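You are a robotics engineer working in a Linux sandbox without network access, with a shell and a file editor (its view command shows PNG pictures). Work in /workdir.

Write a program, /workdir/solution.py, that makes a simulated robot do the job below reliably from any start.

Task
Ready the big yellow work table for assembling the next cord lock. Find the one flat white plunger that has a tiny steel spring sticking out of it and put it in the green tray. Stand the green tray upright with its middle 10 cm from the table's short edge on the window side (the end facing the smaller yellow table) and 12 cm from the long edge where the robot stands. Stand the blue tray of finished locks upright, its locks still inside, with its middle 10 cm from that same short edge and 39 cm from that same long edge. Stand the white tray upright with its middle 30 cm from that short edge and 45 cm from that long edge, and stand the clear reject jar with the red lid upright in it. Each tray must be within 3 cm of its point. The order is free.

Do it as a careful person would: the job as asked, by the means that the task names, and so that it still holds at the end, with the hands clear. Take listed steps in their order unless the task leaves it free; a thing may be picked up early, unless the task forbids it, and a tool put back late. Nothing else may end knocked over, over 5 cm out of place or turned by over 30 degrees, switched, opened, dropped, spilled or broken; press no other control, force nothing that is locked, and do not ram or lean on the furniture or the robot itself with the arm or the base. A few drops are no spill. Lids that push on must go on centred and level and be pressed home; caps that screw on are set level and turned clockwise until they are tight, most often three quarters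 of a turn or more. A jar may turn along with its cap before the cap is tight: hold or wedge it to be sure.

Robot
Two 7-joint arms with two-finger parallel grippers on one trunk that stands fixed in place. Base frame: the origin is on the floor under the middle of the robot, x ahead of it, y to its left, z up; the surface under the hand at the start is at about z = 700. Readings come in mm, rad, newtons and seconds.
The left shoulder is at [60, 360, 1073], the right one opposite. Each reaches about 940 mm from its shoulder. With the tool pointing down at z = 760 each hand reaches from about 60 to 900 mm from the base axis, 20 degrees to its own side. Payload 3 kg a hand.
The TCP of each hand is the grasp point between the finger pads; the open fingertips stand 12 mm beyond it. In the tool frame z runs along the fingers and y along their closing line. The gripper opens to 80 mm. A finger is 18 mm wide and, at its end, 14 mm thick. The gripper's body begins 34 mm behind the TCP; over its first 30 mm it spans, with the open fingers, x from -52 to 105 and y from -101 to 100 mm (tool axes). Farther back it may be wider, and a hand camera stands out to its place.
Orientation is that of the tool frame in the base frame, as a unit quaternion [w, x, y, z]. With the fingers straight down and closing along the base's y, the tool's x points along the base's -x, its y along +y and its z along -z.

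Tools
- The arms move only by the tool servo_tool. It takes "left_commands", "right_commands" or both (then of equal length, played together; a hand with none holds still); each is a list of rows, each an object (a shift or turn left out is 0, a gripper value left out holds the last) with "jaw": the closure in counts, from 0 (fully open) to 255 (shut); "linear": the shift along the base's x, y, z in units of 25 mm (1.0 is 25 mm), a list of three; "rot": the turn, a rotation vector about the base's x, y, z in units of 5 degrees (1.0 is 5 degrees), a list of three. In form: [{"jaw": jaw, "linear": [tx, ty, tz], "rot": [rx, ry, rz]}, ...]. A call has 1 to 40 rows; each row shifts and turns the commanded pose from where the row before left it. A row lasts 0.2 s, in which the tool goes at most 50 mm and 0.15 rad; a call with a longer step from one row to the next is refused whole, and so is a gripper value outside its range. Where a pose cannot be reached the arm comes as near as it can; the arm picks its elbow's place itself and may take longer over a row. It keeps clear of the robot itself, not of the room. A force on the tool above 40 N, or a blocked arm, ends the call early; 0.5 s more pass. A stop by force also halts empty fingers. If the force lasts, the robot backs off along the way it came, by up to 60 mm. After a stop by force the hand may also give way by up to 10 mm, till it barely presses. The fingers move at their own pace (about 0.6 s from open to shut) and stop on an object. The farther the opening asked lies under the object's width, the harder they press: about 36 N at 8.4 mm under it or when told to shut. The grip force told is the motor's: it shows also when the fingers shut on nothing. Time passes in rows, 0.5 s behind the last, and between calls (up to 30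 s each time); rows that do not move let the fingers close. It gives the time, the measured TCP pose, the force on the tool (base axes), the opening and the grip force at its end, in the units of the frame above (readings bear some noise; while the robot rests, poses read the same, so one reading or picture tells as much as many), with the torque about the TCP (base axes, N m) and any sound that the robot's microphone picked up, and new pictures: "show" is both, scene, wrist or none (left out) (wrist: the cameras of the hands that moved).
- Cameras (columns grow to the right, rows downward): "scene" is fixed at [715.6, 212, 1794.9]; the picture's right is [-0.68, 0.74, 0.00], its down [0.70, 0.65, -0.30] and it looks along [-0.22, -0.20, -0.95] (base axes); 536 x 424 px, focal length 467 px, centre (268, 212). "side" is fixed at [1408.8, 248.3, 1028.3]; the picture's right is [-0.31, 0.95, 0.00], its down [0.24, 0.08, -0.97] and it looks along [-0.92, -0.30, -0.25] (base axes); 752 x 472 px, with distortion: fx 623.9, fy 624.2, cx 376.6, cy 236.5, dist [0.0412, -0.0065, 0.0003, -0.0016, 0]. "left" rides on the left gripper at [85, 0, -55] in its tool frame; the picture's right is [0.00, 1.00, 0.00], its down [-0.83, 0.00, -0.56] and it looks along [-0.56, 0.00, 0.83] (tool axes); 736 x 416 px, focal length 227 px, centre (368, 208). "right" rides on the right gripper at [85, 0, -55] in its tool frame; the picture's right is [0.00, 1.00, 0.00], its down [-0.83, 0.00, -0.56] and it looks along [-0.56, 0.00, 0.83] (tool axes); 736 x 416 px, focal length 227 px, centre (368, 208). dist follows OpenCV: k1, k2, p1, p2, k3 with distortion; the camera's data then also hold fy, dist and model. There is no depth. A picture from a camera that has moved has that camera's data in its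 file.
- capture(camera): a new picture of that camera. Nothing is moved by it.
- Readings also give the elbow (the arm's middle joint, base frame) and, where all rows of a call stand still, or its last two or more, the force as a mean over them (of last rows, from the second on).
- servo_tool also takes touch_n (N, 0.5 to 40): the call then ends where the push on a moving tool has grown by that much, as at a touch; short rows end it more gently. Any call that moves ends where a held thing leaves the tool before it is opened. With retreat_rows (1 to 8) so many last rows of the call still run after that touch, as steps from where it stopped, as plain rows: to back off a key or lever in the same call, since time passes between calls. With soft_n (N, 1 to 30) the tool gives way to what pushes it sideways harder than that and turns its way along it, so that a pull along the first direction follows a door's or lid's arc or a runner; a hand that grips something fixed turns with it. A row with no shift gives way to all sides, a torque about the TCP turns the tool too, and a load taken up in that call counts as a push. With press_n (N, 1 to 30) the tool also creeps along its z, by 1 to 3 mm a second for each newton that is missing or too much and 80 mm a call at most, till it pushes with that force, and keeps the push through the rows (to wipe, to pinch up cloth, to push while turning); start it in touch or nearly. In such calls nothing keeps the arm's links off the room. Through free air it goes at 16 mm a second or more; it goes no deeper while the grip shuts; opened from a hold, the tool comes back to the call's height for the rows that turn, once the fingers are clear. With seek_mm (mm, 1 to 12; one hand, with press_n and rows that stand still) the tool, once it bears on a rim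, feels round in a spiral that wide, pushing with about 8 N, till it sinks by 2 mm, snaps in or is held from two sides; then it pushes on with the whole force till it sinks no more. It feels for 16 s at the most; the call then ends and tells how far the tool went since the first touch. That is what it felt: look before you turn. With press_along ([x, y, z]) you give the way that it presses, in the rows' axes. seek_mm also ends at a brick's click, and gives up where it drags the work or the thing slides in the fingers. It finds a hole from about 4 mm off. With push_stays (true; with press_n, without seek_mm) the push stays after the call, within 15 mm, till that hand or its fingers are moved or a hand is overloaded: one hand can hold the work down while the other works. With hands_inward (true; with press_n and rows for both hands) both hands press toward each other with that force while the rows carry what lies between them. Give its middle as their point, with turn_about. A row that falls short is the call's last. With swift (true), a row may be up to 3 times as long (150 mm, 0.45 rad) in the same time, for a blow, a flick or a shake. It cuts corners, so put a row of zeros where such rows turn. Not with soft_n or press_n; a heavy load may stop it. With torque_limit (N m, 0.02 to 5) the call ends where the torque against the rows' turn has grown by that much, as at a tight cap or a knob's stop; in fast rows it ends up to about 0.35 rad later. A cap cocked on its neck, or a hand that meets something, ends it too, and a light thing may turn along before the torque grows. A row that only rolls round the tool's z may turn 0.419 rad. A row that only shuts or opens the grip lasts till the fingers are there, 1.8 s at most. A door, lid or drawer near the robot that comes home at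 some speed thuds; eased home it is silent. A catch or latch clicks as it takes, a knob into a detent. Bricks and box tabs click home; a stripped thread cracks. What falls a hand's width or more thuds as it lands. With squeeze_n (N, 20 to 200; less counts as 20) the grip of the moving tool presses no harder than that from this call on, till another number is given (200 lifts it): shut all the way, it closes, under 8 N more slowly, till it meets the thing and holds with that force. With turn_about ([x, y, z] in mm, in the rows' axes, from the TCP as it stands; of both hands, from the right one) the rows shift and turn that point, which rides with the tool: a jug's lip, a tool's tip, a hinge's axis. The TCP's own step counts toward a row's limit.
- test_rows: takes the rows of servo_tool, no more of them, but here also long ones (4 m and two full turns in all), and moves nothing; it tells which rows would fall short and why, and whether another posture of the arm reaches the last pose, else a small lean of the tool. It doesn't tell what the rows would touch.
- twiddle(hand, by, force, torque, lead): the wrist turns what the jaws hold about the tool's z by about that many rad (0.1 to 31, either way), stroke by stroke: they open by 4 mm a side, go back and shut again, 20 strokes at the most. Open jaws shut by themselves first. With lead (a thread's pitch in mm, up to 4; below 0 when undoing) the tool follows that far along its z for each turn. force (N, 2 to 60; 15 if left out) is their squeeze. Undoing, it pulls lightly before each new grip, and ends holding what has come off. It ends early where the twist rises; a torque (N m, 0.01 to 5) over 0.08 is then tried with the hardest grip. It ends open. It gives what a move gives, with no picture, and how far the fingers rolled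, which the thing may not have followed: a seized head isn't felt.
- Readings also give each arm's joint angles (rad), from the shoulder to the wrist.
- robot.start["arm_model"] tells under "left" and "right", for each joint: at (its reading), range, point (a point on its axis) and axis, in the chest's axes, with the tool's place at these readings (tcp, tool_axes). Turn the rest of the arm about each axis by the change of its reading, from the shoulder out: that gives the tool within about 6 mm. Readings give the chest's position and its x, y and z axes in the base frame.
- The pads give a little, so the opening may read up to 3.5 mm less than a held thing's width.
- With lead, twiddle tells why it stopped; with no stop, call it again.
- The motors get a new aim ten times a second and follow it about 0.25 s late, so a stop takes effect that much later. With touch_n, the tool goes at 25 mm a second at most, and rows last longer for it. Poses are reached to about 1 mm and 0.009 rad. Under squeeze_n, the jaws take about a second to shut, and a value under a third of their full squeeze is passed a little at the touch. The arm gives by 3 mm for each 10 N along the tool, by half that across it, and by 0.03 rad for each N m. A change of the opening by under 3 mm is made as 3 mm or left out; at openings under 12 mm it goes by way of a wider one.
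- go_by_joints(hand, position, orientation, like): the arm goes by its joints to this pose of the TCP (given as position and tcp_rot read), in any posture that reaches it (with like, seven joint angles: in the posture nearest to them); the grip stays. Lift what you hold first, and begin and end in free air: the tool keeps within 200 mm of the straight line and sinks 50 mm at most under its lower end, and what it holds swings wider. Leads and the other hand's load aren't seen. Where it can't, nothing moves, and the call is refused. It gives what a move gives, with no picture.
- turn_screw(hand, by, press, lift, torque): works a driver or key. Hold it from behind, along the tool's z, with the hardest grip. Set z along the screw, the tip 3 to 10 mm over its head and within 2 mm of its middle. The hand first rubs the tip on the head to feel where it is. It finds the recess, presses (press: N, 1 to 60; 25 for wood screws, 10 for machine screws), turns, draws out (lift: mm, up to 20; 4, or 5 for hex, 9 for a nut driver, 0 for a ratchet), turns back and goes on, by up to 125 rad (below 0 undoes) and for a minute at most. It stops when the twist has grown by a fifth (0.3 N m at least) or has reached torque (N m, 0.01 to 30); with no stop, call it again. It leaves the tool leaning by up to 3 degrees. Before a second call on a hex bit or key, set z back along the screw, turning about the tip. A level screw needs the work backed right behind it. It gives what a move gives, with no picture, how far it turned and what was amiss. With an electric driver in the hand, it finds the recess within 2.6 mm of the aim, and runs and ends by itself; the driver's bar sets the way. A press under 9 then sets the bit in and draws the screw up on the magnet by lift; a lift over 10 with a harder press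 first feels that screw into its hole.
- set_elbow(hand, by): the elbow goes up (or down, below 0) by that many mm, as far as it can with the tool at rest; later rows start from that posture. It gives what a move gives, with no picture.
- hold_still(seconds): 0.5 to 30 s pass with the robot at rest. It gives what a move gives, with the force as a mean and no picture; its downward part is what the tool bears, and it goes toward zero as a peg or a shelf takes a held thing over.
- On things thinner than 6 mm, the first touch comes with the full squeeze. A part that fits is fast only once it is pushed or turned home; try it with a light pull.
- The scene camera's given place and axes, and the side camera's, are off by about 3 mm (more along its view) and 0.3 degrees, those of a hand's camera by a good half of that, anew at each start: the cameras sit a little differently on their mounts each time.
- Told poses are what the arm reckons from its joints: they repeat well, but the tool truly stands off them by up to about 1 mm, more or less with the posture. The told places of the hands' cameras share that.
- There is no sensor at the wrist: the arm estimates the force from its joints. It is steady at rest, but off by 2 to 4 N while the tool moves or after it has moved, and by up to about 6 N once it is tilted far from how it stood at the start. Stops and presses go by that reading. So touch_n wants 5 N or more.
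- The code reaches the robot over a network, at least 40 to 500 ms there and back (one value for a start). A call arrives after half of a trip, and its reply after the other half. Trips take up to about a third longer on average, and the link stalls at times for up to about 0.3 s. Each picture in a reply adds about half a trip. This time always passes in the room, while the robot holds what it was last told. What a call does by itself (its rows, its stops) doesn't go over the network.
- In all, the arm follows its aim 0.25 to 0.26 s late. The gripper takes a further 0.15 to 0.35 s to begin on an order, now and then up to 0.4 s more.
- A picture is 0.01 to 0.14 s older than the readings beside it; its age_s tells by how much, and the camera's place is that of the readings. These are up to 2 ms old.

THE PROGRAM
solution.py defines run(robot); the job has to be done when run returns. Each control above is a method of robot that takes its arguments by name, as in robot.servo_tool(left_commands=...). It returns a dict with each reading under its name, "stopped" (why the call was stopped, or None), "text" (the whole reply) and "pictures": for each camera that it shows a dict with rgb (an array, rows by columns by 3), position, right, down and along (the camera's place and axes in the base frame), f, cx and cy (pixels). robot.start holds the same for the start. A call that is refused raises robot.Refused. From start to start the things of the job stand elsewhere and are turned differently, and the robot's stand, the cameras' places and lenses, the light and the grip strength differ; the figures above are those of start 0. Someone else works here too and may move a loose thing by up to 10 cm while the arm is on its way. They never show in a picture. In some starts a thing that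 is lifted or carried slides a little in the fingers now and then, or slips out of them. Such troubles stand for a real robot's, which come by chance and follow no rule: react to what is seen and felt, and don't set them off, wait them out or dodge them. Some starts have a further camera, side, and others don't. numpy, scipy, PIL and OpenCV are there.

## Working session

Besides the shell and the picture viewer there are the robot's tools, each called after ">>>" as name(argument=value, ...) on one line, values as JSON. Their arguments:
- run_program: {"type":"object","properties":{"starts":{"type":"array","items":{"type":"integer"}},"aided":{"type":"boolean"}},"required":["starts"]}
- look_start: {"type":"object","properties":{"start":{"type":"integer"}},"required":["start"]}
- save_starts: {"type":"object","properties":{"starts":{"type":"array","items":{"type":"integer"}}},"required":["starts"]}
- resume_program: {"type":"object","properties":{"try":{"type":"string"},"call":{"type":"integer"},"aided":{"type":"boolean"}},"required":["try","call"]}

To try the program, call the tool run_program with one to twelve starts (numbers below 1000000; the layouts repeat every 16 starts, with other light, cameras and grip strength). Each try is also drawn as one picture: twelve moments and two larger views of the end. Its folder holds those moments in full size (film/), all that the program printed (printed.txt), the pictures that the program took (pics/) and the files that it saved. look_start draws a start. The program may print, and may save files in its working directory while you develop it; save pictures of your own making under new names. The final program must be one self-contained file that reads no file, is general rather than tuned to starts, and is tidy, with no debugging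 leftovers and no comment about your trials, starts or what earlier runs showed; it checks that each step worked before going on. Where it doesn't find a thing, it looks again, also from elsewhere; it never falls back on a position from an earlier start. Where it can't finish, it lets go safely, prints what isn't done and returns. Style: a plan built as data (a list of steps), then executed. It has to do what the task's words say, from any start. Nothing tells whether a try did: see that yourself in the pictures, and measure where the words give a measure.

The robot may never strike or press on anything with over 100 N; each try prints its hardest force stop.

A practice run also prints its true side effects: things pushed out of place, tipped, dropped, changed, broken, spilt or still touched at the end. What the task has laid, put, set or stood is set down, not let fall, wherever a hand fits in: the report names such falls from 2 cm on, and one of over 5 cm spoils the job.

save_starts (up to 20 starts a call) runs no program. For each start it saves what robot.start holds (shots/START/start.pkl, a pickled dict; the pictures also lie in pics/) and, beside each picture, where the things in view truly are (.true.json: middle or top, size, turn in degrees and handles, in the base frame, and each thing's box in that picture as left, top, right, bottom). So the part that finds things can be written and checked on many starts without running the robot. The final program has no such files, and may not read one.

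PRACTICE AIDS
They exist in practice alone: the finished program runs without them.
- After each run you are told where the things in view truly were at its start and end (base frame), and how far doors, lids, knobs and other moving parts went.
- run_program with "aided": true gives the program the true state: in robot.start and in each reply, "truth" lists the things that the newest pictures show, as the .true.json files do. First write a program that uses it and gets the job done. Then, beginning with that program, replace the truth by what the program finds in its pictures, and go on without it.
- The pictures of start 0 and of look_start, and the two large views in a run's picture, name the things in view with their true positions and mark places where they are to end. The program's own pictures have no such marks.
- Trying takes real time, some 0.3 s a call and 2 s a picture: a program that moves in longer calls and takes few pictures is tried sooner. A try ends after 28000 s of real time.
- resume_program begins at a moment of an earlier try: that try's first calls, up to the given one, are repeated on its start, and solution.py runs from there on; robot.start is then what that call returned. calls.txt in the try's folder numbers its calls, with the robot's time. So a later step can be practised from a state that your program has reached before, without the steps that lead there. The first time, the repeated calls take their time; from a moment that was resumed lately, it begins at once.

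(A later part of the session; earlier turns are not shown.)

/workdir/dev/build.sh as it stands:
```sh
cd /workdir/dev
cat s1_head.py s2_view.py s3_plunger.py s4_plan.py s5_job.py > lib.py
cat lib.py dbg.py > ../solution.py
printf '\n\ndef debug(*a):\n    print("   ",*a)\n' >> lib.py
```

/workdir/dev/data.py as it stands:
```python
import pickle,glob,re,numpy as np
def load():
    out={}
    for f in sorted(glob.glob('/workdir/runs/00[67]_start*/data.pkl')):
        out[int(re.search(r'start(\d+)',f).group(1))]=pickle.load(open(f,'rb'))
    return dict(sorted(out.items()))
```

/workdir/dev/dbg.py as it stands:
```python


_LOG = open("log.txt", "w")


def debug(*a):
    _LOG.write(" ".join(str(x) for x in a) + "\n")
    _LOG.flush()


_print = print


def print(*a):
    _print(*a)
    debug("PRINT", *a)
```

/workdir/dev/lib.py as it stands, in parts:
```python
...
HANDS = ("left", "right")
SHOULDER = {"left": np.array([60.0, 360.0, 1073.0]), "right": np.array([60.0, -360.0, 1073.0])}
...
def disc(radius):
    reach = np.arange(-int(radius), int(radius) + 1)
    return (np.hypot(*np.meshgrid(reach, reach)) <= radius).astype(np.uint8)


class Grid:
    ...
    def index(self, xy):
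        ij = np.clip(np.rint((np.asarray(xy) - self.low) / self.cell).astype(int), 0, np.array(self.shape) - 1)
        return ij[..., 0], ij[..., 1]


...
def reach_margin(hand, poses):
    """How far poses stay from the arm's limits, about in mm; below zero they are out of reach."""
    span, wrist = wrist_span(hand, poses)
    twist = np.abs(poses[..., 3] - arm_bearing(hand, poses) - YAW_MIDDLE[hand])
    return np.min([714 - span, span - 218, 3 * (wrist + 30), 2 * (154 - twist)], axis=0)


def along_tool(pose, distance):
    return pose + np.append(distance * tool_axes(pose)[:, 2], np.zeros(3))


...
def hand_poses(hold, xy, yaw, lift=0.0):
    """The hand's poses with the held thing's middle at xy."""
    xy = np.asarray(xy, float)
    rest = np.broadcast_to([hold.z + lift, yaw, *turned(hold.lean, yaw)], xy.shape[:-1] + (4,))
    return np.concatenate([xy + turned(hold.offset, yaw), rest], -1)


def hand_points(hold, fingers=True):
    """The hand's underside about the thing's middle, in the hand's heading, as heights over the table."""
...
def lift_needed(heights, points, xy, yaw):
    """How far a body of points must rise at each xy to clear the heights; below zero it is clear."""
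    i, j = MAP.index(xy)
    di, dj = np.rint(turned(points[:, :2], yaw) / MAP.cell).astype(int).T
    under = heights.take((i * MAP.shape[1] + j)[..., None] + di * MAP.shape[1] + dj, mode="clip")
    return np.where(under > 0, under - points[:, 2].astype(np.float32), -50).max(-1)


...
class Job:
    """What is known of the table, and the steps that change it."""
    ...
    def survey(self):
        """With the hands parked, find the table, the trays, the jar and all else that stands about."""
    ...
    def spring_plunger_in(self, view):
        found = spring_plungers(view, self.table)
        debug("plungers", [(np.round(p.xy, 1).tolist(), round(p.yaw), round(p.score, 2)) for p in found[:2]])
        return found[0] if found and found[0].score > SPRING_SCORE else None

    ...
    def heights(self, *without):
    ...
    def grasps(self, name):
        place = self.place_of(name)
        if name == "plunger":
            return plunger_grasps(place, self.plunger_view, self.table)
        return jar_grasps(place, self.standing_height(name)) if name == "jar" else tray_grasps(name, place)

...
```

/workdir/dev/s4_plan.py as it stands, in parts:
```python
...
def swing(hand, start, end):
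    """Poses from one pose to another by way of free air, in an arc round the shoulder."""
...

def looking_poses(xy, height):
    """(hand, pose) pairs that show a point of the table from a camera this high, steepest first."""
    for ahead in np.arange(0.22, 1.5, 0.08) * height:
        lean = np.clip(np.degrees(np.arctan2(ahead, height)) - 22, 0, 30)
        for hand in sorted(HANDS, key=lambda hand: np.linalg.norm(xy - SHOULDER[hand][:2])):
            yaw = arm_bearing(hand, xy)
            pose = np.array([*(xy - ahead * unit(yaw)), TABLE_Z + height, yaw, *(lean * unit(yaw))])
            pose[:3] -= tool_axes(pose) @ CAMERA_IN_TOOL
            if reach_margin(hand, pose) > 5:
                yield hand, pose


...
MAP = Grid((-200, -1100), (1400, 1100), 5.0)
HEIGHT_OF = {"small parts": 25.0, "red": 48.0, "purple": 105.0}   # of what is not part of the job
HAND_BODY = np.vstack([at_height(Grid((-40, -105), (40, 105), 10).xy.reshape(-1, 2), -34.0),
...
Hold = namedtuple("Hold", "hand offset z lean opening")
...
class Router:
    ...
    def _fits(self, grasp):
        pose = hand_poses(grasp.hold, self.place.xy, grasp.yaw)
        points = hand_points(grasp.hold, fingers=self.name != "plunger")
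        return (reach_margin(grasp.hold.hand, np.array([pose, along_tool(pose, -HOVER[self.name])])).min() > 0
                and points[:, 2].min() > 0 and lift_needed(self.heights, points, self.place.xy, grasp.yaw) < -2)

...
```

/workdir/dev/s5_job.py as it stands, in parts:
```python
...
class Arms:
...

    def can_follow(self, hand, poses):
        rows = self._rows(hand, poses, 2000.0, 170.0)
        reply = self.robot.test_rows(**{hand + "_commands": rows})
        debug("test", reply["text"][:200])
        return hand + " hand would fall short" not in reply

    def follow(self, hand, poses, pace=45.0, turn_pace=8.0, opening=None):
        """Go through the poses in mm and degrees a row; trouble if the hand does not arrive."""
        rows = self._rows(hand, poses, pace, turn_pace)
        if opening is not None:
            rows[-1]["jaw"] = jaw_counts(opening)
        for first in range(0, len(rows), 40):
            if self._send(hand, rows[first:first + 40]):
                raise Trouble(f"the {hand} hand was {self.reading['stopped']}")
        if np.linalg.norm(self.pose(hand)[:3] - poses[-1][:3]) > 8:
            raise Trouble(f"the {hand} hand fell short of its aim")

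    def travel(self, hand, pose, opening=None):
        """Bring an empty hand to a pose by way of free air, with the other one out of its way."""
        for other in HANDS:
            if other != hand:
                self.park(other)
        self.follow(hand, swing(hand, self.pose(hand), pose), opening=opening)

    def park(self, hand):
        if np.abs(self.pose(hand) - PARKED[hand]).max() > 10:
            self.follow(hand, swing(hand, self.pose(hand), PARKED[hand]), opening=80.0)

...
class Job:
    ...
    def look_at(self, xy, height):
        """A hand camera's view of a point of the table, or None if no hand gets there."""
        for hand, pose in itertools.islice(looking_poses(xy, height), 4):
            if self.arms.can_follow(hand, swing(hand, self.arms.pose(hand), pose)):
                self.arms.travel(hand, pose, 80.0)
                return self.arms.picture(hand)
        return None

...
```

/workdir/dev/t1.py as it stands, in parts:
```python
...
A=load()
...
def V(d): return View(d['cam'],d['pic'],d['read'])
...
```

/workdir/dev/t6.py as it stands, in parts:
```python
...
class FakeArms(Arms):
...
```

```bash
cd /workdir/dev && cat t1.py | head -12; cat > t7.py <<'EOF'
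from t1 import *
import lib,sys
exec(open('t6.py').read().split("PL=")[0].split("import lib,sys")[1])
lib.debug=lambda *a: None
for n in map(int,sys.argv[1:]):
    a=A[n]
    class R: start={}
    j=Job(R); j.arms=FakeArms(a); j.survey()
    v=V([d for d in a['D'] if d['tag']=='p200'][0]); p=j.places['plunger']=j.spring_plunger_in(v); j.plunger_view=v
    print(n,p)
    H=cv2.dilate(j.heights('plunger').astype(np.float32),disc(2))
    for g in j.grasps('plunger'):
        pose=hand_poses(g.hold,p.xy,g.yaw); pts=hand_points(g.hold,fingers=False)
        rm=reach_margin(g.hold.hand,np.array([pose,along_tool(pose,-55)]))
        if rm.min()>-40: print('  ',g.hold.hand,g.hold.lean,round(g.yaw),g.hold.opening,rm.round(),round(float(lift_needed(H,pts,p.xy,g.yaw)),1),pts[:,2].min().round())
EOF
python3 t7.py 103 109 96 111 98
```

```text
from data import *; from lib import *; from mont import mont
import time
A=load()
TN={'green tray':'green parts tray','blue tray':'blue parts tray','white tray':'white parts tray','jar':'reject jar'}
def V(d): return View(d['cam'],d['pic'],d['read'])
def corner(a):
    t=a['truth']['yellow work table']; s=1 if t['yaw']<0 else -1
    return np.array(t['top'][:2])+s*np.array([-430,400]),s
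if __name__=='__main__':
  for n,a in A.items():
    t0=time.time()
    vs=[V(d) for d in a['D'] if d['tag']=='park']
103 Place(xy=array([244.01111444,  12.75503827]), yaw=np.float64(309.2546999765714), score=0.4729769229888916)
   left (0, 0) -141 30 [ 87. 102.] 1.0 47.0
   left (10, 0) -141 30 [82. 97.] 7.1 37.0
   left (-10, 0) -141 30 [100. 112.] 7.1 41.0
   left (20, 0) -141 30 [84. 99.] 14.4 17.0
   left (-20, 0) -141 30 [119. 128.] 14.4 34.0
   left (-30, 0) -141 30 [143. 150.] 22.7 22.0
   left (0, 0) 39 30 [16. 16.] 1.0 47.0
   left (10, 0) 39 30 [16. 13.] 7.1 37.0
   left (-10, 0) 39 30 [15. 18.] 7.1 41.0
   left (20, 0) 39 30 [16. 11.] 14.4 17.0
   left (-20, 0) 39 30 [15. 21.] 14.4 34.0
   left (-30, 0) 39 30 [16. 24.] 22.7 22.0
   right (0, 0) 219 30 [87. 87.] 1.0 47.0
   right (10, 0) 219 30 [87. 86.] 7.1 37.0
   right (-10, 0) 219 30 [52. 71.] 7.1 41.0
   right (20, 0) 219 30 [87. 85.] 14.4 17.0
   right (-20, 0) 219 30 [10. 24.] 14.4 34.0
   right (-30, 0) 219 30 [-29. -20.] 22.7 22.0
   right (0, 0) 39 30 [ 96. 117.] 1.0 47.0
   right (10, 0) 39 30 [52. 71.] 7.1 37.0
   right (-10, 0) 39 30 [139. 162.] 7.1 41.0
   right (20, 0) 39 30 [10. 24.] 14.4 17.0
   right (-20, 0) 39 30 [169. 171.] 14.4 34.0
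   right (-30, 0) 39 30 [169. 172.] 22.7 22.0
109 Place(xy=array([295.57224244,  70.1683796 ]), yaw=np.float64(113.55739322341574), score=0.5)
   left (0, 0) 24 30 [69. 69.] 1.0 47.0
   left (10, 0) 24 30 [69. 66.] 7.1 37.0
   left (-10, 0) 24 30 [68. 71.] 7.1 41.0
   left (20, 0) 24 30 [69. 64.] 14.4 17.0
   left (-20, 0) 24 30 [68. 74.] 14.4 34.0
   left (-30, 0) 24 30 [69. 77.] 22.7 22.0
   left (0, 0) -156 30 [80. 84.] 1.0 47.0
   left (10, 0) -156 30 [97. 96.] 7.1 37.0
   left (-10, 0) -156 30 [71. 76.] 7.1 41.0
   left (20, 0) -156 30 [119. 115.] 14.4 17.0
   left (-20, 0) -156 30 [71. 76.] 14.4 34.0
   left (-30, 0) -156 30 [79. 82.] 22.7 22.0
   right (0, 0) 24 30 [122. 139.] 1.0 47.0
   right (10, 0) 24 30 [ 86. 102.] 7.1 37.0
   right (-10, 0) 24 30 [142. 144.] 7.1 41.0
   right (20, 0) 24 30 [53. 66.] 14.4 17.0
   right (-20, 0) 24 30 [142. 145.] 14.4 34.0
   right (-30, 0) 24 30 [142. 146.] 22.7 22.0
   right (0, 0) 204 30 [114. 114.] 1.0 47.0
   right (10, 0) 204 30 [114. 112.] 7.1 37.0
   right (-10, 0) 204 30 [ 86. 102.] 7.1 41.0
   right (20, 0) 204 30 [114. 111.] 14.4 17.0
   right (-20, 0) 204 30 [53. 66.] 14.4 34.0
   right (-30, 0) 204 30 [26. 36.] 22.7 22.0
96 Place(xy=array([230.25126744, 166.24663075]), yaw=np.float64(294.7515685646391), score=0.5)
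   left (0, 0) -155 30 [ 11. -22.] -30.0 47.0
   left (10, 0) -155 30 [17. -9.] -11.6 37.0
   left (-10, 0) -155 30 [  7. -27.] -48.1 41.0
   left (20, 0) -155 30 [29. 12.] 7.8 17.0
   left (-20, 0) -155 30 [  8. -26.] -50.0 34.0
   left (-30, 0) -155 30 [ 13. -15.] -50.0 22.0
   left (0, 0) 25 30 [ 11. -22.] -50.0 47.0
   left (10, 0) 25 30 [  7. -27.] -50.0 37.0
   left (-10, 0) 25 30 [17. -9.] -50.0 41.0
   left (20, 0) 25 30 [  8. -26.] -50.0 17.0
   left (-20, 0) 25 30 [29. 12.] -50.0 34.0
   left (-30, 0) 25 30 [49. 41.] -50.0 22.0
   right (0, 0) 205 30 [132. 132.] -30.0 47.0
   right (10, 0) 205 30 [133. 131.] -11.6 37.0
   right (-10, 0) 205 30 [115. 128.] -48.1 41.0
   right (20, 0) 205 30 [133. 130.] 7.8 17.0
   right (-20, 0) 205 30 [ 89. 100.] -50.0 34.0
   right (-30, 0) 205 30 [69. 78.] -50.0 22.0
   right (0, 0) 25 30 [124. 124.] -50.0 47.0
   right (10, 0) 25 30 [115. 122.] -50.0 37.0
   right (-10, 0) 25 30 [123. 125.] -50.0 41.0
   right (20, 0) 25 30 [ 89. 100.] -50.0 17.0
   right (-20, 0) 25 30 [123. 126.] -50.0 34.0
   right (-30, 0) 25 30 [124. 128.] -50.0 22.0
111 Place(xy=array([250.3342777 , 206.53767436]), yaw=np.float64(46.43121274090878), score=0.5)
   left (0, 0) -44 30 [  0. -34.] -50.0 47.0
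   left (-10, 0) -44 30 [19.  0.] -50.0 41.0
   left (-20, 0) -44 30 [48. 44.] -50.0 34.0
   left (-30, 0) -44 30 [84. 92.] 2.7 22.0
   left (0, 0) -224 30 [  0. -34.] -30.0 47.0
   left (10, 0) -224 30 [19.  0.] -11.6 37.0
   left (20, 0) -224 30 [29. 29.] 7.8 17.0
   right (0, 0) -44 30 [-12. -12.] -50.0 47.0
   right (10, 0) -44 30 [-12. -14.] -50.0 37.0
   right (-10, 0) -44 30 [-12. -11.] -50.0 41.0
   right (20, 0) -44 30 [-12. -15.] -50.0 17.0
   right (-20, 0) -44 30 [-12.  -9.] -50.0 34.0
   right (-30, 0) -44 30 [-12.  -7.] 2.7 22.0
   right (0, 0) 136 30 [161. 174.] -30.0 47.0
   right (10, 0) 136 30 [143. 156.] -11.6 37.0
   right (-10, 0) 136 30 [168. 175.] -44.6 41.0
   right (20, 0) 136 30 [131. 142.] 7.8 17.0
   right (-20, 0) 136 30 [150. 152.] -50.0 34.0
   right (-30, 0) 136 30 [129. 124.] -50.0 22.0
98 Place(xy=array([246.09195005,  31.2724537 ]), yaw=np.float64(259.453630763217), score=0.5)
   left (0, 0) -191 30 [81. 88.] 1.0 47.0
   left (10, 0) -191 30 [115. 115.] 11.4 37.0
   left (-10, 0) -191 30 [52. 67.] -6.8 41.0
   left (20, 0) -191 30 [138. 134.] 30.8 17.0
   left (-20, 0) -191 30 [30. 51.] -37.6 34.0
   left (-30, 0) -191 30 [18. 38.] -50.0 22.0
   left (0, 0) -11 30 [81. 88.] 1.0 47.0
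   left (10, 0) -11 30 [52. 67.] -6.8 37.0
   left (-10, 0) -11 30 [115. 115.] 7.1 41.0
   left (20, 0) -11 30 [30. 51.] -50.0 17.0
   left (-20, 0) -11 30 [118. 122.] 14.4 34.0
   left (-30, 0) -11 30 [118. 124.] 25.7 22.0
   right (0, 0) 169 30 [102. 122.] 1.0 47.0
   right (10, 0) 169 30 [117. 139.] 11.4 37.0
   right (-10, 0) 169 30 [ 93. 113.] -6.8 41.0
   right (20, 0) 169 30 [138. 160.] 30.8 17.0
   right (-20, 0) 169 30 [ 91. 112.] -37.6 34.0
   right (-30, 0) 169 30 [ 97. 118.] -50.0 22.0
   right (0, 0) -11 30 [68. 68.] 1.0 47.0
   right (10, 0) -11 30 [68. 66.] -6.8 37.0
   right (-10, 0) -11 30 [68. 70.] 7.1 41.0
   right (20, 0) -11 30 [68. 64.] -50.0 17.0
   right (-20, 0) -11 30 [68. 72.] 14.4 34.0
   right (-30, 0) -11 30 [68. 75.] 25.7 22.0
```

```bash
cd /workdir/dev && python3 - <<'EOF'
import re
def sub(f,a,b):
    s=open(f).read(); assert s.count(a)==1,(f,a,s.count(a)); open(f,'w').write(s.replace(a,b))
sub('s4_plan.py','"red": 48.0','"red": 45.0')
sub('s4_plan.py','self.place.xy, grasp.yaw) < -2)','self.place.xy, grasp.yaw) < -1)')
sub('s4_plan.py','def looking_poses(xy, height):','def looking_poses(hands, xy, height):')
sub('s4_plan.py','for hand in sorted(HANDS, key=lambda hand: np.linalg.norm(xy - SHOULDER[hand][:2])):','for hand in hands:')
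sub('s5_job.py','''        for hand, pose in itertools.islice(looking_poses(xy, height), 4):''','''        hands = sorted(HANDS, key=lambda hand: np.linalg.norm(self.arms.pose(hand)[:2] - xy))
        for hand, pose in itertools.islice(looking_poses(hands, xy, height), 4):''')
sub('s5_job.py','''    def can_follow(self, hand, poses):
''','''    def can_follow(self, hand, poses):
        self.make_room(hand)
''')
sub('s5_job.py','''        for other in HANDS:
            if other != hand:
                self.park(other)
        self.follow(hand, swing(hand, self.pose(hand), pose), opening=opening)
''','''        self.make_room(hand)
        self.follow(hand, swing(hand, self.pose(hand), pose), opening=opening)

    def make_room(self, hand):
        self.park(HANDS[1 - HANDS.index(hand)])
''')
EOF
sh build.sh
cat > sumup.py <<'EOF'
# short view of the logs of a run: python3 sumup.py 010
import sys,glob,re
for d in sorted(glob.glob(f'/workdir/runs/{sys.argv[1]}_start*'),key=lambda s:int(s.split('start')[1])):
    if len(sys.argv)>2 and d.split('start')[1] not in sys.argv[2:]: continue
    print('==',d)
    for l in open(d+'/log.txt'):
        l=re.sub(r'np\.float64\(([^)]*)\)',r'\1',l.rstrip()); l=re.sub(r'(\d\.\d)\d+',r'\1',l)
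        if l.startswith('test every'): continue
        if len(sys.argv)==2 and not re.match('PRINT|test|route|shut',l): continue
        l=l.replace('Hold(hand=','(').replace('offset=','').replace('opening=','')
        print('  ',l[:200])
EOF
```

```text
(no output)
```

>>> run_program(starts=[0,3,4,5,6,7,9])

```text
start 0: the program ran to its end; ended at 244 s after 120 calls; force stops 1, the hardest at 75 N; side effects: none; picture: runs/010_start0/film.png
truly, at the start (base frame, mm): cord lock plunger with a spring on it middle [230.0, 166.0, 702.0], turned -65.0 degrees; pass tray top [672.0, 267.0, 704.0], turned -90.0 degrees; green parts tray middle [672.0, 267.0, 717.0], turned -90.0 degrees; assembly spot top [310.0, 200.0, 700.0], turned -90.0 degrees; blue parts tray middle [588.0, -210.0, 717.0], turned -170.0 degrees; yellow work table top [650.0, -20.0, 700.0], turned -90.0 degrees; white parts tray middle [884.0, -105.0, 715.0], turned -127.0 degrees; reject jar middle [745.0, -270.0, 744.0], turned 73.0 degrees; reject tray top [884.0, -105.0, 704.0], turned -127.0 degrees; jar lid middle [745.0, -270.0, 784.0], turned 73.0 degrees; finished cord lock middle [585.0, -190.0, 708.0], turned 117.0 degrees; cord lock button middle [579.0, -193.0, 708.0], slid to -0.0 (shut 0.0, open 3.0); cord lock button middle [617.0, -189.0, 708.0], slid to -0.0 (shut 0.0, open 3.0); finished cord lock middle [623.0, -186.0, 708.0], turned 116.0 degrees; finished cord lock middle [548.0, -194.0, 708.0], turned 12.0 degrees; cord lock button middle [547.0, -187.0, 708.0], slid to -0.0 (shut 0.0, open 3.0)
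truly, at the end (base frame, mm): cord lock plunger with a spring on it middle [339.0, 277.0, 706.0], turned 15.0 degrees; pass tray top [340.0, 276.0, 704.0], turned 0.0 degrees; green parts tray middle [340.0, 276.0, 717.0], turned 0.0 degrees; assembly spot top [310.0, 200.0, 700.0], turned -90.0 degrees; blue parts tray middle [610.0, 274.0, 717.0], turned -180.0 degrees; yellow work table top [650.0, -20.0, 700.0], turned -90.0 degrees; white parts tray middle [672.0, 75.0, 715.0], turned -91.0 degrees; reject jar middle [672.0, 78.0, 748.0], turned 87.0 degrees; reject tray top [672.0, 75.0, 704.0], turned -91.0 degrees; parts scoop middle [350.0, -460.0, 716.0], turned -75.0 degrees; finished cord lock middle [340.0, -305.0, 704.0], turned -90.0 degrees; cord lock button middle [346.0, -305.0, 704.0], slid to -0.0 (shut 0.0, open 3.0); finished cord lock middle [400.0, -320.0, 704.0], turned -6.0 degrees; marker pen middle [280.0, -500.0, 709.0], turned -82.0 degrees; finished cord lock middle [375.0, -260.0, 704.0], turned -72.0 degrees; cord lock button middle [381.0, -258.0, 704.0], slid to -0.0 (shut 0.0, open 3.0)
truly, parts that move: cord lock button slides from 0 (shut) to 3 (open) mm: -0 at the start, -0 to -0 on the way, -0 at the end; kitchen scale tare button slides from 0 (shut) to 2 (open) mm: -0 at the start, -0 to -0 on the way, -0 at the end
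The table is ready.

start 3: the program ran to its end; ended at 515 s after 250 calls; force stops 0; side effects: none; picture: runs/010_start3/film.png
truly, at the start (base frame, mm): cord lock plunger with a spring on it middle [337.0, 266.0, 702.0], turned 27.0 degrees; pass tray top [721.0, 259.0, 704.0], turned -90.0 degrees; green parts tray middle [721.0, 259.0, 717.0], turned -90.0 degrees; assembly spot top [410.0, 150.0, 700.0], turned -90.0 degrees; blue parts tray middle [695.0, -204.0, 717.0], turned -171.0 degrees; yellow work table top [750.0, -70.0, 700.0], turned -90.0 degrees; white parts tray middle [913.0, -212.0, 715.0], turned -98.0 degrees; reject jar middle [778.0, -82.0, 744.0], turned -5.0 degrees; reject tray top [913.0, -212.0, 704.0], turned -98.0 degrees; cord lock housing middle [565.0, 104.0, 704.0], turned -40.0 degrees; cord lock housing middle [590.0, 90.0, 704.0], turned 72.0 degrees; cord lock housing middle [542.0, 100.0, 704.0], turned 149.0 degrees; cord lock housing middle [605.0, 85.0, 704.0], turned 75.0 degrees; cord lock plunger middle [508.0, 109.0, 702.0], turned 98.0 degrees; cord lock housing middle [588.0, 68.0, 711.0], turned 71.0 degrees; cord lock plunger middle [624.0, 74.0, 702.0], turned 4.0 degrees
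truly, at the end (base frame, mm): cord lock plunger with a spring on it middle [444.0, 241.0, 706.0], turned 89.0 degrees; pass tray top [444.0, 239.0, 704.0], turned -90.0 degrees; green parts tray middle [444.0, 239.0, 717.0], turned -90.0 degrees; assembly spot top [410.0, 150.0, 700.0], turned -90.0 degrees; blue parts tray middle [721.0, 239.0, 717.0], turned 91.0 degrees; yellow work table top [750.0, -70.0, 700.0], turned -90.0 degrees; white parts tray middle [772.0, 38.0, 715.0], turned -90.0 degrees; reject jar middle [797.0, -151.0, 744.0], turned -10.0 degrees; reject tray top [772.0, 38.0, 704.0], turned -90.0 degrees; finished cord lock middle [440.0, -355.0, 704.0], turned -90.0 degrees; finished cord lock middle [415.0, -295.0, 704.0], turned -74.0 degrees; parts scoop middle [450.0, -510.0, 716.0], turned -75.0 degrees; finished cord lock middle [475.0, -310.0, 704.0], turned -72.0 degrees; marker pen middle [380.0, -550.0, 709.0], turned -82.0 degrees; finished cord lock middle [500.0, -370.0, 704.0], turned -6.0 degrees; finished cord lock middle [450.0, -250.0, 704.0], turned 57.0 degrees
truly, parts that move: cord lock button slides from 0 (shut) to 3 (open) mm: -0 at the start, -0 to -0 on the way, -0 at the end; kitchen scale tare button slides from 0 (shut) to 2 (open) mm: -0 at the start, -0 to -0 on the way, -0 at the end; spray bottle trigger turns from 0 (shut) to 20 (open) degrees: -0 at the start, -0 to -0 on the way, -0 at the end
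white tray: the fingers shut to 0.0 mm, so they do not hold the white tray
jar: the right hand fell short of its aim
jar: the right hand fell short of its aim
jar: the right hand fell short of its aim
jar: the right hand fell short of its aim
jar: the right hand fell short of its aim
jar: the right hand fell short of its aim
Not done: jar, stand in white tray.

start 4: the program ran to its end; ended at 243 s after 121 calls; force stops 0; side effects: none; picture: runs/010_start4/film.png
truly, at the start (base frame, mm): cord lock plunger with a spring on it middle [241.0, 264.0, 702.0], turned 43.0 degrees; pass tray top [683.0, 138.0, 704.0], turned -90.0 degrees; green parts tray middle [683.0, 138.0, 717.0], turned -90.0 degrees; assembly spot top [310.0, 150.0, 700.0], turned -90.0 degrees; blue parts tray middle [510.0, -319.0, 717.0], turned -9.0 degrees; yellow work table top [650.0, -70.0, 700.0], turned -90.0 degrees; white parts tray middle [846.0, -72.0, 715.0], turned 40.0 degrees; reject jar middle [735.0, -260.0, 744.0], turned 133.0 degrees; reject tray top [846.0, -72.0, 704.0], turned 40.0 degrees; jar lid middle [735.0, -260.0, 784.0], turned 133.0 degrees; finished cord lock middle [551.0, -306.0, 708.0], turned 125.0 degrees; cord lock button middle [514.0, -291.0, 708.0], slid to -0.0 (shut 0.0, open 3.0); cord lock button middle [546.0, -310.0, 708.0], slid to -0.0 (shut 0.0, open 3.0); finished cord lock middle [515.0, -297.0, 708.0], turned 7.0 degrees; finished cord lock middle [477.0, -289.0, 708.0], turned 90.0 degrees; cord lock button middle [471.0, -289.0, 708.0], slid to -0.0 (shut 0.0, open 3.0)
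truly, at the end (base frame, mm): cord lock plunger with a spring on it middle [340.0, 232.0, 706.0], turned 105.0 degrees; pass tray top [340.0, 233.0, 704.0], turned -90.0 degrees; green parts tray middle [340.0, 233.0, 717.0], turned -90.0 degrees; assembly spot top [310.0, 150.0, 700.0], turned -90.0 degrees; blue parts tray middle [610.0, 233.0, 717.0], turned 0.0 degrees; yellow work table top [650.0, -70.0, 700.0], turned -90.0 degrees; white parts tray middle [670.0, 34.0, 715.0], turned 90.0 degrees; reject jar middle [668.0, 35.0, 748.0], turned 135.0 degrees; reject tray top [670.0, 34.0, 704.0], turned 90.0 degrees; finished cord lock middle [340.0, -355.0, 704.0], turned -90.0 degrees; cord lock button middle [346.0, -355.0, 704.0], slid to -0.0 (shut 0.0, open 3.0); finished cord lock middle [400.0, -370.0, 704.0], turned -6.0 degrees; finished cord lock middle [375.0, -310.0, 704.0], turned -72.0 degrees; finished cord lock middle [315.0, -295.0, 704.0], turned -74.0 degrees; cord lock button middle [321.0, -293.0, 704.0], slid to -0.0 (shut 0.0, open 3.0); parts scoop middle [350.0, -510.0, 716.0], turned -75.0 degrees
truly, parts that move: cord lock button slides from 0 (shut) to 3 (open) mm: -0 at the start, -0 to -0 on the way, -0 at the end; kitchen scale tare button slides from 0 (shut) to 2 (open) mm: -0 at the start, -0 to -0 on the way, -0 at the end
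The table is ready.

start 5: the program ran to its end; ended at 1111 s after 597 calls; force stops 2, the hardest at 42 N; side effects: none; picture: runs/010_start5/film.png
truly, at the start (base frame, mm): cord lock plunger with a spring on it middle [227.0, 34.0, 702.0], turned 47.0 degrees; pass tray top [681.0, 82.0, 704.0], turned -90.0 degrees; green parts tray middle [681.0, 82.0, 717.0], turned -90.0 degrees; assembly spot top [310.0, 150.0, 700.0], turned -90.0 degrees; blue parts tray middle [529.0, -333.0, 717.0], turned 11.0 degrees; yellow work table top [650.0, -70.0, 700.0], turned -90.0 degrees; white parts tray middle [737.0, -292.0, 715.0], turned 20.0 degrees; reject jar middle [580.0, -136.0, 744.0], turned 99.0 degrees; reject tray top [737.0, -292.0, 704.0], turned 20.0 degrees; cord lock housing middle [465.0, 104.0, 704.0], turned -40.0 degrees; cord lock housing middle [490.0, 90.0, 704.0], turned 72.0 degrees; cord lock housing middle [505.0, 85.0, 704.0], turned 75.0 degrees; jar lid middle [580.0, -136.0, 784.0], turned 99.0 degrees; cord lock housing middle [488.0, 68.0, 711.0], turned 71.0 degrees; cord lock plunger middle [524.0, 74.0, 702.0], turned 4.0 degrees; cord lock housing middle [442.0, 100.0, 704.0], turned 149.0 degrees
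truly, at the end (base frame, mm): cord lock plunger with a spring on it middle [540.0, 118.0, 703.0], turned 114.0 degrees; pass tray top [342.0, 232.0, 704.0], turned -90.0 degrees; green parts tray middle [342.0, 232.0, 717.0], turned -90.0 degrees; assembly spot top [310.0, 150.0, 700.0], turned -90.0 degrees; blue parts tray middle [614.0, 244.0, 717.0], turned 95.0 degrees; yellow work table top [650.0, -70.0, 700.0], turned -90.0 degrees; white parts tray middle [691.0, 104.0, 715.0], turned -21.0 degrees; reject jar middle [623.0, -101.0, 744.0], turned 77.0 degrees; reject tray top [691.0, 104.0, 704.0], turned -21.0 degrees; finished cord lock middle [340.0, -355.0, 704.0], turned -90.0 degrees; cord lock button middle [346.0, -355.0, 704.0], slid to -0.0 (shut 0.0, open 3.0); finished cord lock middle [400.0, -370.0, 704.0], turned -6.0 degrees; finished cord lock middle [375.0, -310.0, 704.0], turned -72.0 degrees; finished cord lock middle [315.0, -295.0, 704.0], turned -74.0 degrees; cord lock button middle [321.0, -293.0, 704.0], slid to -0.0 (shut 0.0, open 3.0); cord lock button middle [381.0, -308.0, 704.0], slid to -0.0 (shut 0.0, open 3.0)
truly, parts that move: cord lock button slides from 0 (shut) to 3 (open) mm: -0 at the start, -0 to -0 on the way, -0 at the end; kitchen scale tare button slides from 0 (shut) to 2 (open) mm: -0 at the start, -0 to -0 on the way, -0 at the end
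plunger: the green tray is not where it was seen
plunger: the left hand was stopped in row 40 (left hand): the held thing left the tool; the commanded pose is now the measured one
plunger: the right hand was stopped in row 1 (right hand): the held thing left the tool; the commanded pose is now the measured one
plunger: the right hand was stopped in row 10 (right hand): the held thing left the tool; the commanded pose is now the measured one
plunger: the green tray has been moved
plunger: the green tray has been moved
blue tray: the blue tray is not where it was seen
jar: the white tray is not where it was seen
jar: the right hand was stopped in row 15 (right hand): the force on the tool passed its limit at 42 N (the readings are from after the stop); the commanded pose is now the measured one
jar: the white tray is not where it was seen
jar: the white tray is not where it was seen
jar: the white tray is not where it was seen
jar: the white tray is not where it was seen
Not done: plunger, put in green tray.
Not done: green tray, stand at (100, 120).
Not done: blue tray, stand at (100, 390).
Not done: white tray, stand at (300, 450).
Not done: jar, stand in white tray.

start 6: the program ran to its end; ended at 799 s after 334 calls; force stops 0; side effects: none; picture: runs/010_start6/film.png
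truly, at the start (base frame, mm): cord lock plunger with a spring on it middle [366.0, 145.0, 702.0], turned -13.0 degrees; pass tray top [729.0, -23.0, 704.0], turned -90.0 degrees; green parts tray middle [729.0, -23.0, 717.0], turned -90.0 degrees; assembly spot top [310.0, 150.0, 700.0], turned -90.0 degrees; blue parts tray middle [572.0, -312.0, 717.0], turned -62.0 degrees; yellow work table top [650.0, -70.0, 700.0], turned -90.0 degrees; white parts tray middle [894.0, -308.0, 715.0], turned 126.0 degrees; reject jar middle [630.0, -140.0, 744.0], turned -92.0 degrees; reject tray top [894.0, -308.0, 704.0], turned 126.0 degrees; cord lock button middle [559.0, -325.0, 708.0], slid to -0.0 (shut 0.0, open 3.0); finished cord lock middle [554.0, -321.0, 708.0], turned -135.0 degrees; finished cord lock middle [569.0, -355.0, 708.0], turned 120.0 degrees; cord lock button middle [563.0, -358.0, 708.0], slid to -0.0 (shut 0.0, open 3.0); cord lock button middle [543.0, -291.0, 708.0], slid to -0.0 (shut 0.0, open 3.0); finished cord lock middle [593.0, -302.0, 708.0], turned -46.0 degrees; finished cord lock middle [539.0, -286.0, 708.0], turned -136.0 degrees
truly, at the end (base frame, mm): cord lock plunger with a spring on it middle [602.0, 116.0, 702.0], turned 16.0 degrees; pass tray top [345.0, 237.0, 704.0], turned 180.0 degrees; green parts tray middle [345.0, 237.0, 717.0], turned 180.0 degrees; assembly spot top [310.0, 150.0, 700.0], turned -90.0 degrees; blue parts tray middle [612.0, 236.0, 717.0], turned 0.0 degrees; yellow work table top [650.0, -70.0, 700.0], turned -90.0 degrees; white parts tray middle [850.0, -109.0, 715.0], turned 88.0 degrees; reject jar middle [851.0, -104.0, 748.0], turned -82.0 degrees; reject tray top [850.0, -109.0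, 704.0], turned 88.0 degrees; finished cord lock middle [340.0, -355.0, 704.0], turned -90.0 degrees; finished cord lock middle [400.0, -370.0, 704.0], turned -6.0 degrees; finished cord lock middle [375.0, -310.0, 704.0], turned -72.0 degrees; finished cord lock middle [315.0, -295.0, 704.0], turned -74.0 degrees; parts scoop middle [350.0, -510.0, 716.0], turned -75.0 degrees; finished cord lock middle [350.0, -250.0, 704.0], turned 57.0 degrees; finished cord lock middle [410.0, -265.0, 704.0], turned 145.0 degrees
truly, parts that move: cord lock button slides from 0 (shut) to 3 (open) mm: -0 at the start, -0 to -0 on the way, -0 at the end; kitchen scale tare button slides from 0 (shut) to 2 (open) mm: -0 at the start, -0 to -0 on the way, -0 at the end
plunger: the right hand was stopped in row 5 (right hand): the held thing left the tool; the commanded pose is now the measured one
plunger: the green tray is not where it was seen
plunger: the green tray is not where it was seen
plunger: the right hand was stopped in row 26 (right hand): the held thing left the tool; the commanded pose is now the measured one
plunger: the green tray is not where it was seen
plunger: the green tray is not where it was seen
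green tray: the fingers shut to 0.0 mm, so they do not hold the green tray
white tray: the right hand fell short of its aim
white tray: the right hand fell short of its aim
white tray: the right hand fell short of its aim
white tray: the right hand fell short of its aim
white tray: the right hand fell short of its aim
white tray: the right hand fell short of its aim
Not done: plunger, put in green tray.
Not done: white tray, stand at (300, 450).

start 7: the program ran to its end; ended at 410 s after 252 calls; force stops 0; side effects: cord lock plunger with a spring on it was let fall 4 cm into its place; picture: runs/010_start7/film.png
truly, at the start (base frame, mm): cord lock plunger with a spring on it middle [244.0, 15.0, 702.0], turned -50.0 degrees; pass tray top [735.0, 258.0, 704.0], turned -90.0 degrees; green parts tray middle [735.0, 258.0, 717.0], turned -90.0 degrees; assembly spot top [310.0, 150.0, 700.0], turned -90.0 degrees; blue parts tray middle [514.0, -277.0, 717.0], turned -178.0 degrees; yellow work table top [650.0, -70.0, 700.0], turned -90.0 degrees; white parts tray middle [671.0, -112.0, 715.0], turned 144.0 degrees; reject jar middle [723.0, -304.0, 744.0], turned 146.0 degrees; reject tray top [671.0, -112.0, 704.0], turned 144.0 degrees; cord lock button middle [508.0, -259.0, 708.0], slid to -0.0 (shut 0.0, open 3.0); cord lock button middle [476.0, -249.0, 708.0], slid to -0.0 (shut 0.0, open 3.0); finished cord lock middle [514.0, -257.0, 708.0], turned 109.0 degrees; finished cord lock middle [477.0, -255.0, 708.0], turned 4.0 degrees; cord lock button middle [546.0, -261.0, 708.0], slid to -0.0 (shut 0.0, open 3.0); cord lock button middle [480.0, -293.0, 708.0], slid to -0.0 (shut 0.0, open 3.0); finished cord lock middle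 [552.0, -259.0, 708.0], turned 108.0 degrees
truly, at the end (base frame, mm): cord lock plunger with a spring on it middle [329.0, 262.0, 706.0], turned 15.0 degrees; pass tray top [341.0, 232.0, 704.0], turned 0.0 degrees; green parts tray middle [341.0, 232.0, 717.0], turned 0.0 degrees; assembly spot top [310.0, 150.0, 700.0], turned -90.0 degrees; blue parts tray middle [610.0, 231.0, 717.0], turned 180.0 degrees; yellow work table top [650.0, -70.0, 700.0], turned -90.0 degrees; white parts tray middle [671.0, 32.0, 715.0], turned -180.0 degrees; reject jar middle [670.0, 33.0, 748.0], turned 147.0 degrees; reject tray top [671.0, 32.0, 704.0], turned -180.0 degrees; finished cord lock middle [340.0, -355.0, 704.0], turned -90.0 degrees; cord lock button middle [346.0, -355.0, 704.0], slid to -0.0 (shut 0.0, open 3.0); finished cord lock middle [400.0, -370.0, 704.0], turned -6.0 degrees; cord lock button middle [401.0, -364.0, 704.0], slid to -0.0 (shut 0.0, open 3.0); finished cord lock middle [375.0, -310.0, 704.0], turned -72.0 degrees; finished cord lock middle [315.0, -295.0, 704.0], turned -74.0 degrees; cord lock button middle [321.0, -293.0, 704.0], slid to -0.0 (shut 0.0, open 3.0)
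truly, parts that move: cord lock button slides from 0 (shut) to 3 (open) mm: -0 at the start, -0 to -0 on the way, -0 at the end; kitchen scale tare button slides from 0 (shut) to 2 (open) mm: -0 at the start, -0 to -0 on the way, -0 at the end
plunger: the left hand was stopped in row 8 (left hand): the held thing left the tool; the commanded pose is now the measured one
plunger: the green tray is not where it was seen
plunger: the green tray is not where it was seen
plunger: the green tray is not where it was seen
plunger: the left hand was stopped in row 6 (left hand): the held thing left the tool; the commanded pose is now the measured one
plunger: no plunger with a spring is to be seen
The table is ready.

start 9: the program ran to its end; ended at 270 s after 115 calls; force stops 0; side effects: none; picture: runs/010_start9/film.png
truly, at the start (base frame, mm): cord lock plunger with a spring on it middle [298.0, 43.0, 702.0], turned -12.0 degrees; pass tray top [624.0, 257.0, 704.0], turned -90.0 degrees; green parts tray middle [624.0, 257.0, 717.0], turned -90.0 degrees; assembly spot top [310.0, 150.0, 700.0], turned -90.0 degrees; blue parts tray middle [564.0, -303.0, 717.0], turned -5.0 degrees; yellow work table top [650.0, -70.0, 700.0], turned -90.0 degrees; white parts tray middle [815.0, -137.0, 715.0], turned -64.0 degrees; reject jar middle [617.0, -156.0, 744.0], turned 169.0 degrees; reject tray top [815.0, -137.0, 704.0], turned -64.0 degrees; jar lid middle [617.0, -156.0, 784.0], turned 169.0 degrees; cord lock housing middle [465.0, 104.0, 704.0], turned -40.0 degrees; cord lock housing middle [490.0, 90.0, 704.0], turned 72.0 degrees; cord lock housing middle [505.0, 85.0, 704.0], turned 75.0 degrees; cord lock plunger middle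 [524.0, 74.0, 702.0], turned 4.0 degrees; cord lock housing middle [442.0, 100.0, 704.0], turned 149.0 degrees; cord lock housing middle [488.0, 68.0, 711.0], turned 71.0 degrees
truly, at the end (base frame, mm): cord lock plunger with a spring on it middle [345.0, 234.0, 706.0], turned 87.0 degrees; pass tray top [344.0, 232.0, 704.0], turned -91.0 degrees; green parts tray middle [344.0, 232.0, 717.0], turned -91.0 degrees; assembly spot top [310.0, 150.0, 700.0], turned -90.0 degrees; blue parts tray middle [616.0, 234.0, 717.0], turned 0.0 degrees; yellow work table top [650.0, -70.0, 700.0], turned -90.0 degrees; white parts tray middle [673.0, 36.0, 715.0], turned 0.0 degrees; reject jar middle [674.0, 37.0, 748.0], turned 168.0 degrees; reject tray top [673.0, 36.0, 704.0], turned 0.0 degrees; finished cord lock middle [340.0, -355.0, 704.0], turned -90.0 degrees; finished cord lock middle [400.0, -370.0, 704.0], turned -6.0 degrees; cord lock button middle [401.0, -364.0, 704.0], slid to -0.0 (shut 0.0, open 3.0); finished cord lock middle [375.0, -310.0, 704.0], turned -72.0 degrees; finished cord lock middle [315.0, -295.0, 704.0], turned -74.0 degrees; cord lock button middle [321.0, -293.0, 704.0], slid to -0.0 (shut 0.0, open 3.0); parts scoop middle [350.0, -510.0, 716.0], turned -75.0 degrees
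truly, parts that move: cord lock button slides from 0 (shut) to 3 (open) mm: -0 at the start, -0 to -0 on the way, -0 at the end
The table is ready.
```

```bash
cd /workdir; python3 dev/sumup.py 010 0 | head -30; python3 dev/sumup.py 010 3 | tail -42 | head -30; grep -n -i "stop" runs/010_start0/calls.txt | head
```

```text
== /workdir/runs/010_start0
   survey {'green tray': ([671.0, 268.0], 90), 'blue tray': ([586.0, -215.0], 10), 'white tray': ([881.0, -109.0], 52), 'jar': ([743.0, -271.0], 0)}
   plungers [([362.1, 92.4], 300, 0.0), ([409.7, 158.7], 98, -0.0)]
   plungers [([230.6, 164.9], 295, 0.5), ([406.4, 158.9], 98, -0.0)]
   route plunger ('left', (-0.6, 0), z=715.3, lean=(-20, 0), 30) 25 cost 2922 lift 45 to [670. 268. 760.  15. -19.  -5.] True
   hover plunger [([230.6, 166.1], 295, 0.5), ([359.0, 93.5], 301, -0.1)]
   touch 5.3 [230.         166.5        714.7         24.8 -17.9
     -8.3]
   shut 16.7
   refind green tray [673.5 268.1] 89.9 1.0
   set down 5.5 16.7
   refind green tray [674.  267.1] 89.9 1.0
   area green tray 263.0
   survey {'green tray': ([674.0, 267.0], 90), 'blue tray': ([586.0, -215.0], 10), 'white tray': ([881.0, -109.0], 53), 'jar': ([743.0, -271.0], 0)}
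   route green tray ('left', (0, -52.4), z=729.0, lean=(0, 10.0), 28.0) -90 cost 471 lift 12 to [341. 223. 741.   0.  -0.  10.] True
   refind green tray [672.1 265.8] 90.0 1.0
   shut 2.8
   set down 4.3 2.8
   refind green tray [342.1 275.6] 179.8 1.0
   area green tray 252.0
   survey {'green tray': ([342.0, 276.0], 0), 'blue tray': ([586.0, -215.0], 11), 'white tray': ([881.0, -109.0], 52), 'jar': ([743.0, -271.0], 0)}
   refind blue tray [ 588.  -211.5] 9.3 0.9
   area blue tray 2471.0
   route blue tray ('left', (0, 57.4), z=729.0, lean=(0, -10.0), 28.0) 9 cost 588 lift 12 to [611. 332. 741.   0.   0. -10.] True
   refind blue tray [ 589.3 -207.4] 10.6 0.8
   shut 2.2
   set down 5.4 2.2
   refind blue tray [611.4 274.6] 0.3 1.0
   area blue tray 2302.0
   survey {'green tray': ([342.0, 276.0], 0), 'blue tray': ([611.0, 275.0], 0), 'white tray': ([881.0, -109.0], 53), 'jar': ([743.0, -271.0], 0)}
   shut 55.8
   set down 14.3 53.8
   PRINT jar: the right hand fell short of its aim
   survey {'green tray': ([445.0, 242.0], 89), 'blue tray': ([721.0, 241.0], 91), 'white tray': ([779.0, 66.0], 89), 'jar': ([795.0, -156.0], 0)}
   route white tray ('left', (0, -47.4), z=724.0, lean=(0, 10.0), 28.0) -91 cost 52 lift 12 to [725.  38. 736. -90.  10.  -0.] True
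   refind white tray [774.3  54.9] 88.9 1.0
   shut 2.6
   set down 6.0 2.6
   refind white tray [773.5  40.6] 89.5 1.0
   area white tray 8833.0
   survey {'green tray': ([445.0, 242.0], 90), 'blue tray': ([721.0, 241.0], 92), 'white tray': ([774.0, 41.0], 89), 'jar': ([795.0, -156.0], 0)}
   route jar ('right', (0, 0), z=771.7, lean=(22, 0), 80.0) 75 cost 2290 lift 40 to [774.  41. 812.  89.   0.  22.] True
   refind jar [ 788.2 -165.3] -0.0 0.9
   shut 53.8
   set down 10.5 53.8
   PRINT jar: the right hand fell short of its aim
   survey {'green tray': ([445.0, 242.0], 90), 'blue tray': ([721.0, 241.0], 92), 'white tray': ([774.0, 41.0], 89), 'jar': ([797.0, -154.0], 0)}
   route jar ('right', (0, 0), z=771.7, lean=(22, 0), 80.0) 75 cost 2290 lift 40 to [774.  41. 812.  89.   0.  22.] True
   refind jar [ 789.6 -164.4] -0.0 0.8
   shut 53.5
   set down 9.8 53.5
   PRINT jar: the right hand fell short of its aim
   survey {'green tray': ([445.0, 242.0], 90), 'blue tray': ([721.0, 241.0], 92), 'white tray': ([774.0, 41.0], 89), 'jar': ([799.0, -151.0], 0)}
   route jar ('right', (0, 0), z=771.7, lean=(22, 0), 80.0) 75 cost 2274 lift 40 to [774.  41. 812.  89.   0.  22.] True
   refind jar [ 791.7 -161.4] -0.0 0.9
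   shut 53.8
   set down 10.4 53.8
   PRINT jar: the right hand fell short of its aim
   survey {'green tray': ([445.0, 242.0], 89), 'blue tray': ([721.0, 241.0], 91), 'white tray': ([774.0, 41.0], 89), 'jar': ([800.0, -150.0], 0)}
   route jar ('right', (0, 0), z=771.7, lean=(22, 0), 80.0) 75 cost 2273 lift 40 to [774.  41. 812.  89.   0.  22.] True
```

```bash
cd /workdir && python3 dev/sumup.py 010 7 | head -70 | cut -c1-170
```

```text
== /workdir/runs/010_start7
   survey {'green tray': ([738.0, 258.0], 90), 'blue tray': ([513.0, -277.0], 2), 'white tray': ([672.0, -113.0], 144), 'jar': ([724.0, -303.0], 0)}
   plungers [([244.2, 17.2], 310, 0.5), ([358.4, 43.4], 299, 0.0)]
   route plunger ('left', (-1.0, 0), z=713.0, lean=(0, 0), 30) -140 cost 2135 lift 45 to [ 739.  259.  758. -165.    0.    0.] True
   hover plunger [([243.8, 17.0], 310, 0.5)]
   touch 5.0 [ 2.4e+02  1.7e+01  7.1e+02 -1.4e+02
     8.5e-07  0.0e+00]
   shut 16.8
   PRINT plunger: the left hand was stopped in row 8 (left hand): the held thing left the tool; the commanded pose is now the measured one
   survey {'green tray': ([738.0, 258.0], 90), 'blue tray': ([513.0, -277.0], 2), 'white tray': ([672.0, -113.0], 144), 'jar': ([724.0, -303.0], 0)}
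   plungers [([660.0, 253.3], 288, 0.3)]
   route plunger ('left', (1.0, 0), z=713.0, lean=(0, 0), 30) 18 cost 1306 lift 45 to [739. 259. 758.  15.   0.   0.] True
   hover plunger [([658.8, 252.5], 290, 0.4)]
   touch 5.3 [ 6.6e+02  2.5e+02  7.1e+02  1.9e+01
    -7.7e-02  4.5e-01]
   shut 16.8
   set down 5.2 16.8
   PRINT plunger: the green tray is not where it was seen
   survey {'green tray': ([738.0, 258.0], 89), 'blue tray': ([513.0, -277.0], 2), 'white tray': ([672.0, -113.0], 145), 'jar': ([724.0, -303.0], 0)}
   plungers [([660.8, 252.1], 289, 0.3)]
   route plunger ('left', (1.0, 0), z=713.0, lean=(0, 0), 30) 19 cost 1306 lift 45 to [739. 259. 758.  15.   0.   0.] True
   hover plunger [([659.9, 251.7], 290, 0.4)]
   touch 5.2 [ 6.6e+02  2.5e+02  7.1e+02  1.9e+01
    -1.9e-02  1.1e-01]
   shut 16.8
   set down 5.0 16.8
   PRINT plunger: the green tray is not where it was seen
   survey {'green tray': ([738.0, 258.0], 90), 'blue tray': ([513.0, -277.0], 2), 'white tray': ([672.0, -113.0], 144), 'jar': ([724.0, -303.0], 0)}
   plungers [([660.7, 251.0], 289, 0.3)]
   route plunger ('left', (1.0, 0), z=713.0, lean=(0, 0), 30) 19 cost 1306 lift 45 to [739. 259. 758.  15.   0.   0.] True
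   hover plunger [([660.4, 250.4], 289, 0.4)]
   touch 5.2 [ 6.6e+02  2.5e+02  7.1e+02  1.9e+01
     3.7e-01 -1.6e-01]
   shut 16.8
   set down 5.2 16.8
   PRINT plunger: the green tray is not where it was seen
   survey {'green tray': ([738.0, 258.0], 91), 'blue tray': ([513.0, -277.0], 2), 'white tray': ([672.0, -113.0], 145), 'jar': ([724.0, -303.0], 0)}
   plungers [([661.2, 250.2], 289, 0.3)]
   route plunger ('left', (1.0, 0), z=713.0, lean=(0, 0), 30) 19 cost 1306 lift 45 to [739. 259. 758.  15.   0.   0.] True
   hover plunger [([660.9, 249.6], 290, 0.4)]
   touch 5.5 [ 6.6e+02  2.5e+02  7.1e+02  1.9e+01
     1.3e-01 -9.3e-02]
   shut 16.8
   PRINT plunger: the left hand was stopped in row 6 (left hand): the held thing left the tool; the commanded pose is now the measured one
   survey {'green tray': ([738.0, 258.0], 91), 'blue tray': ([513.0, -277.0], 2), 'white tray': ([672.0, -113.0], 145), 'jar': ([724.0, -303.0], 0)}
   plungers [([768.9, 271.1], 107, -0.2)]
   plungers []
   plungers []
   plungers []
   plungers []
   plungers []
   plungers []
   plungers []
   plungers [([769.2, 270.9], 107, -0.2)]
   plungers [([768.9, 270.7], 107, -0.1)]
   plungers [([768.8, 271.3], 107, -0.3)]
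   plungers [([769.7, 271.2], 108, -0.3)]
   plungers [([768.8, 270.8], 107, -0.0)]
   plungers []
   plungers [([769.3, 270.3], 108, -0.1)]
   plungers []
   PRINT plunger: no plunger with a spring is to be seen
   survey {'green tray': ([738.0, 258.0], 91), 'blue tray': ([513.0, -277.0], 2), 'white tray': ([672.0, -113.0], 144), 'jar': ([724.0, -303.0], 0)}
   route green tray ('left', (0, -52.4), z=729.0, lean=(0, 10.0), 28.0) -89 cost 528 lift 12 to [340. 180. 741.   0.  -0.  10.] True
   refind green tray [736.3 258.1] 91.1 0.8
   shut 2.4
   set down 5.3 2.4
   refind green tray [339.6 232. ] 179.9 1.0
   area green tray 203.0
   survey {'green tray': ([340.0, 232.0], -1), 'blue tray': ([513.0, -277.0], 2), 'white tray': ([672.0, -113.0], 144), 'jar': ([724.0, -303.0], 0)}
```

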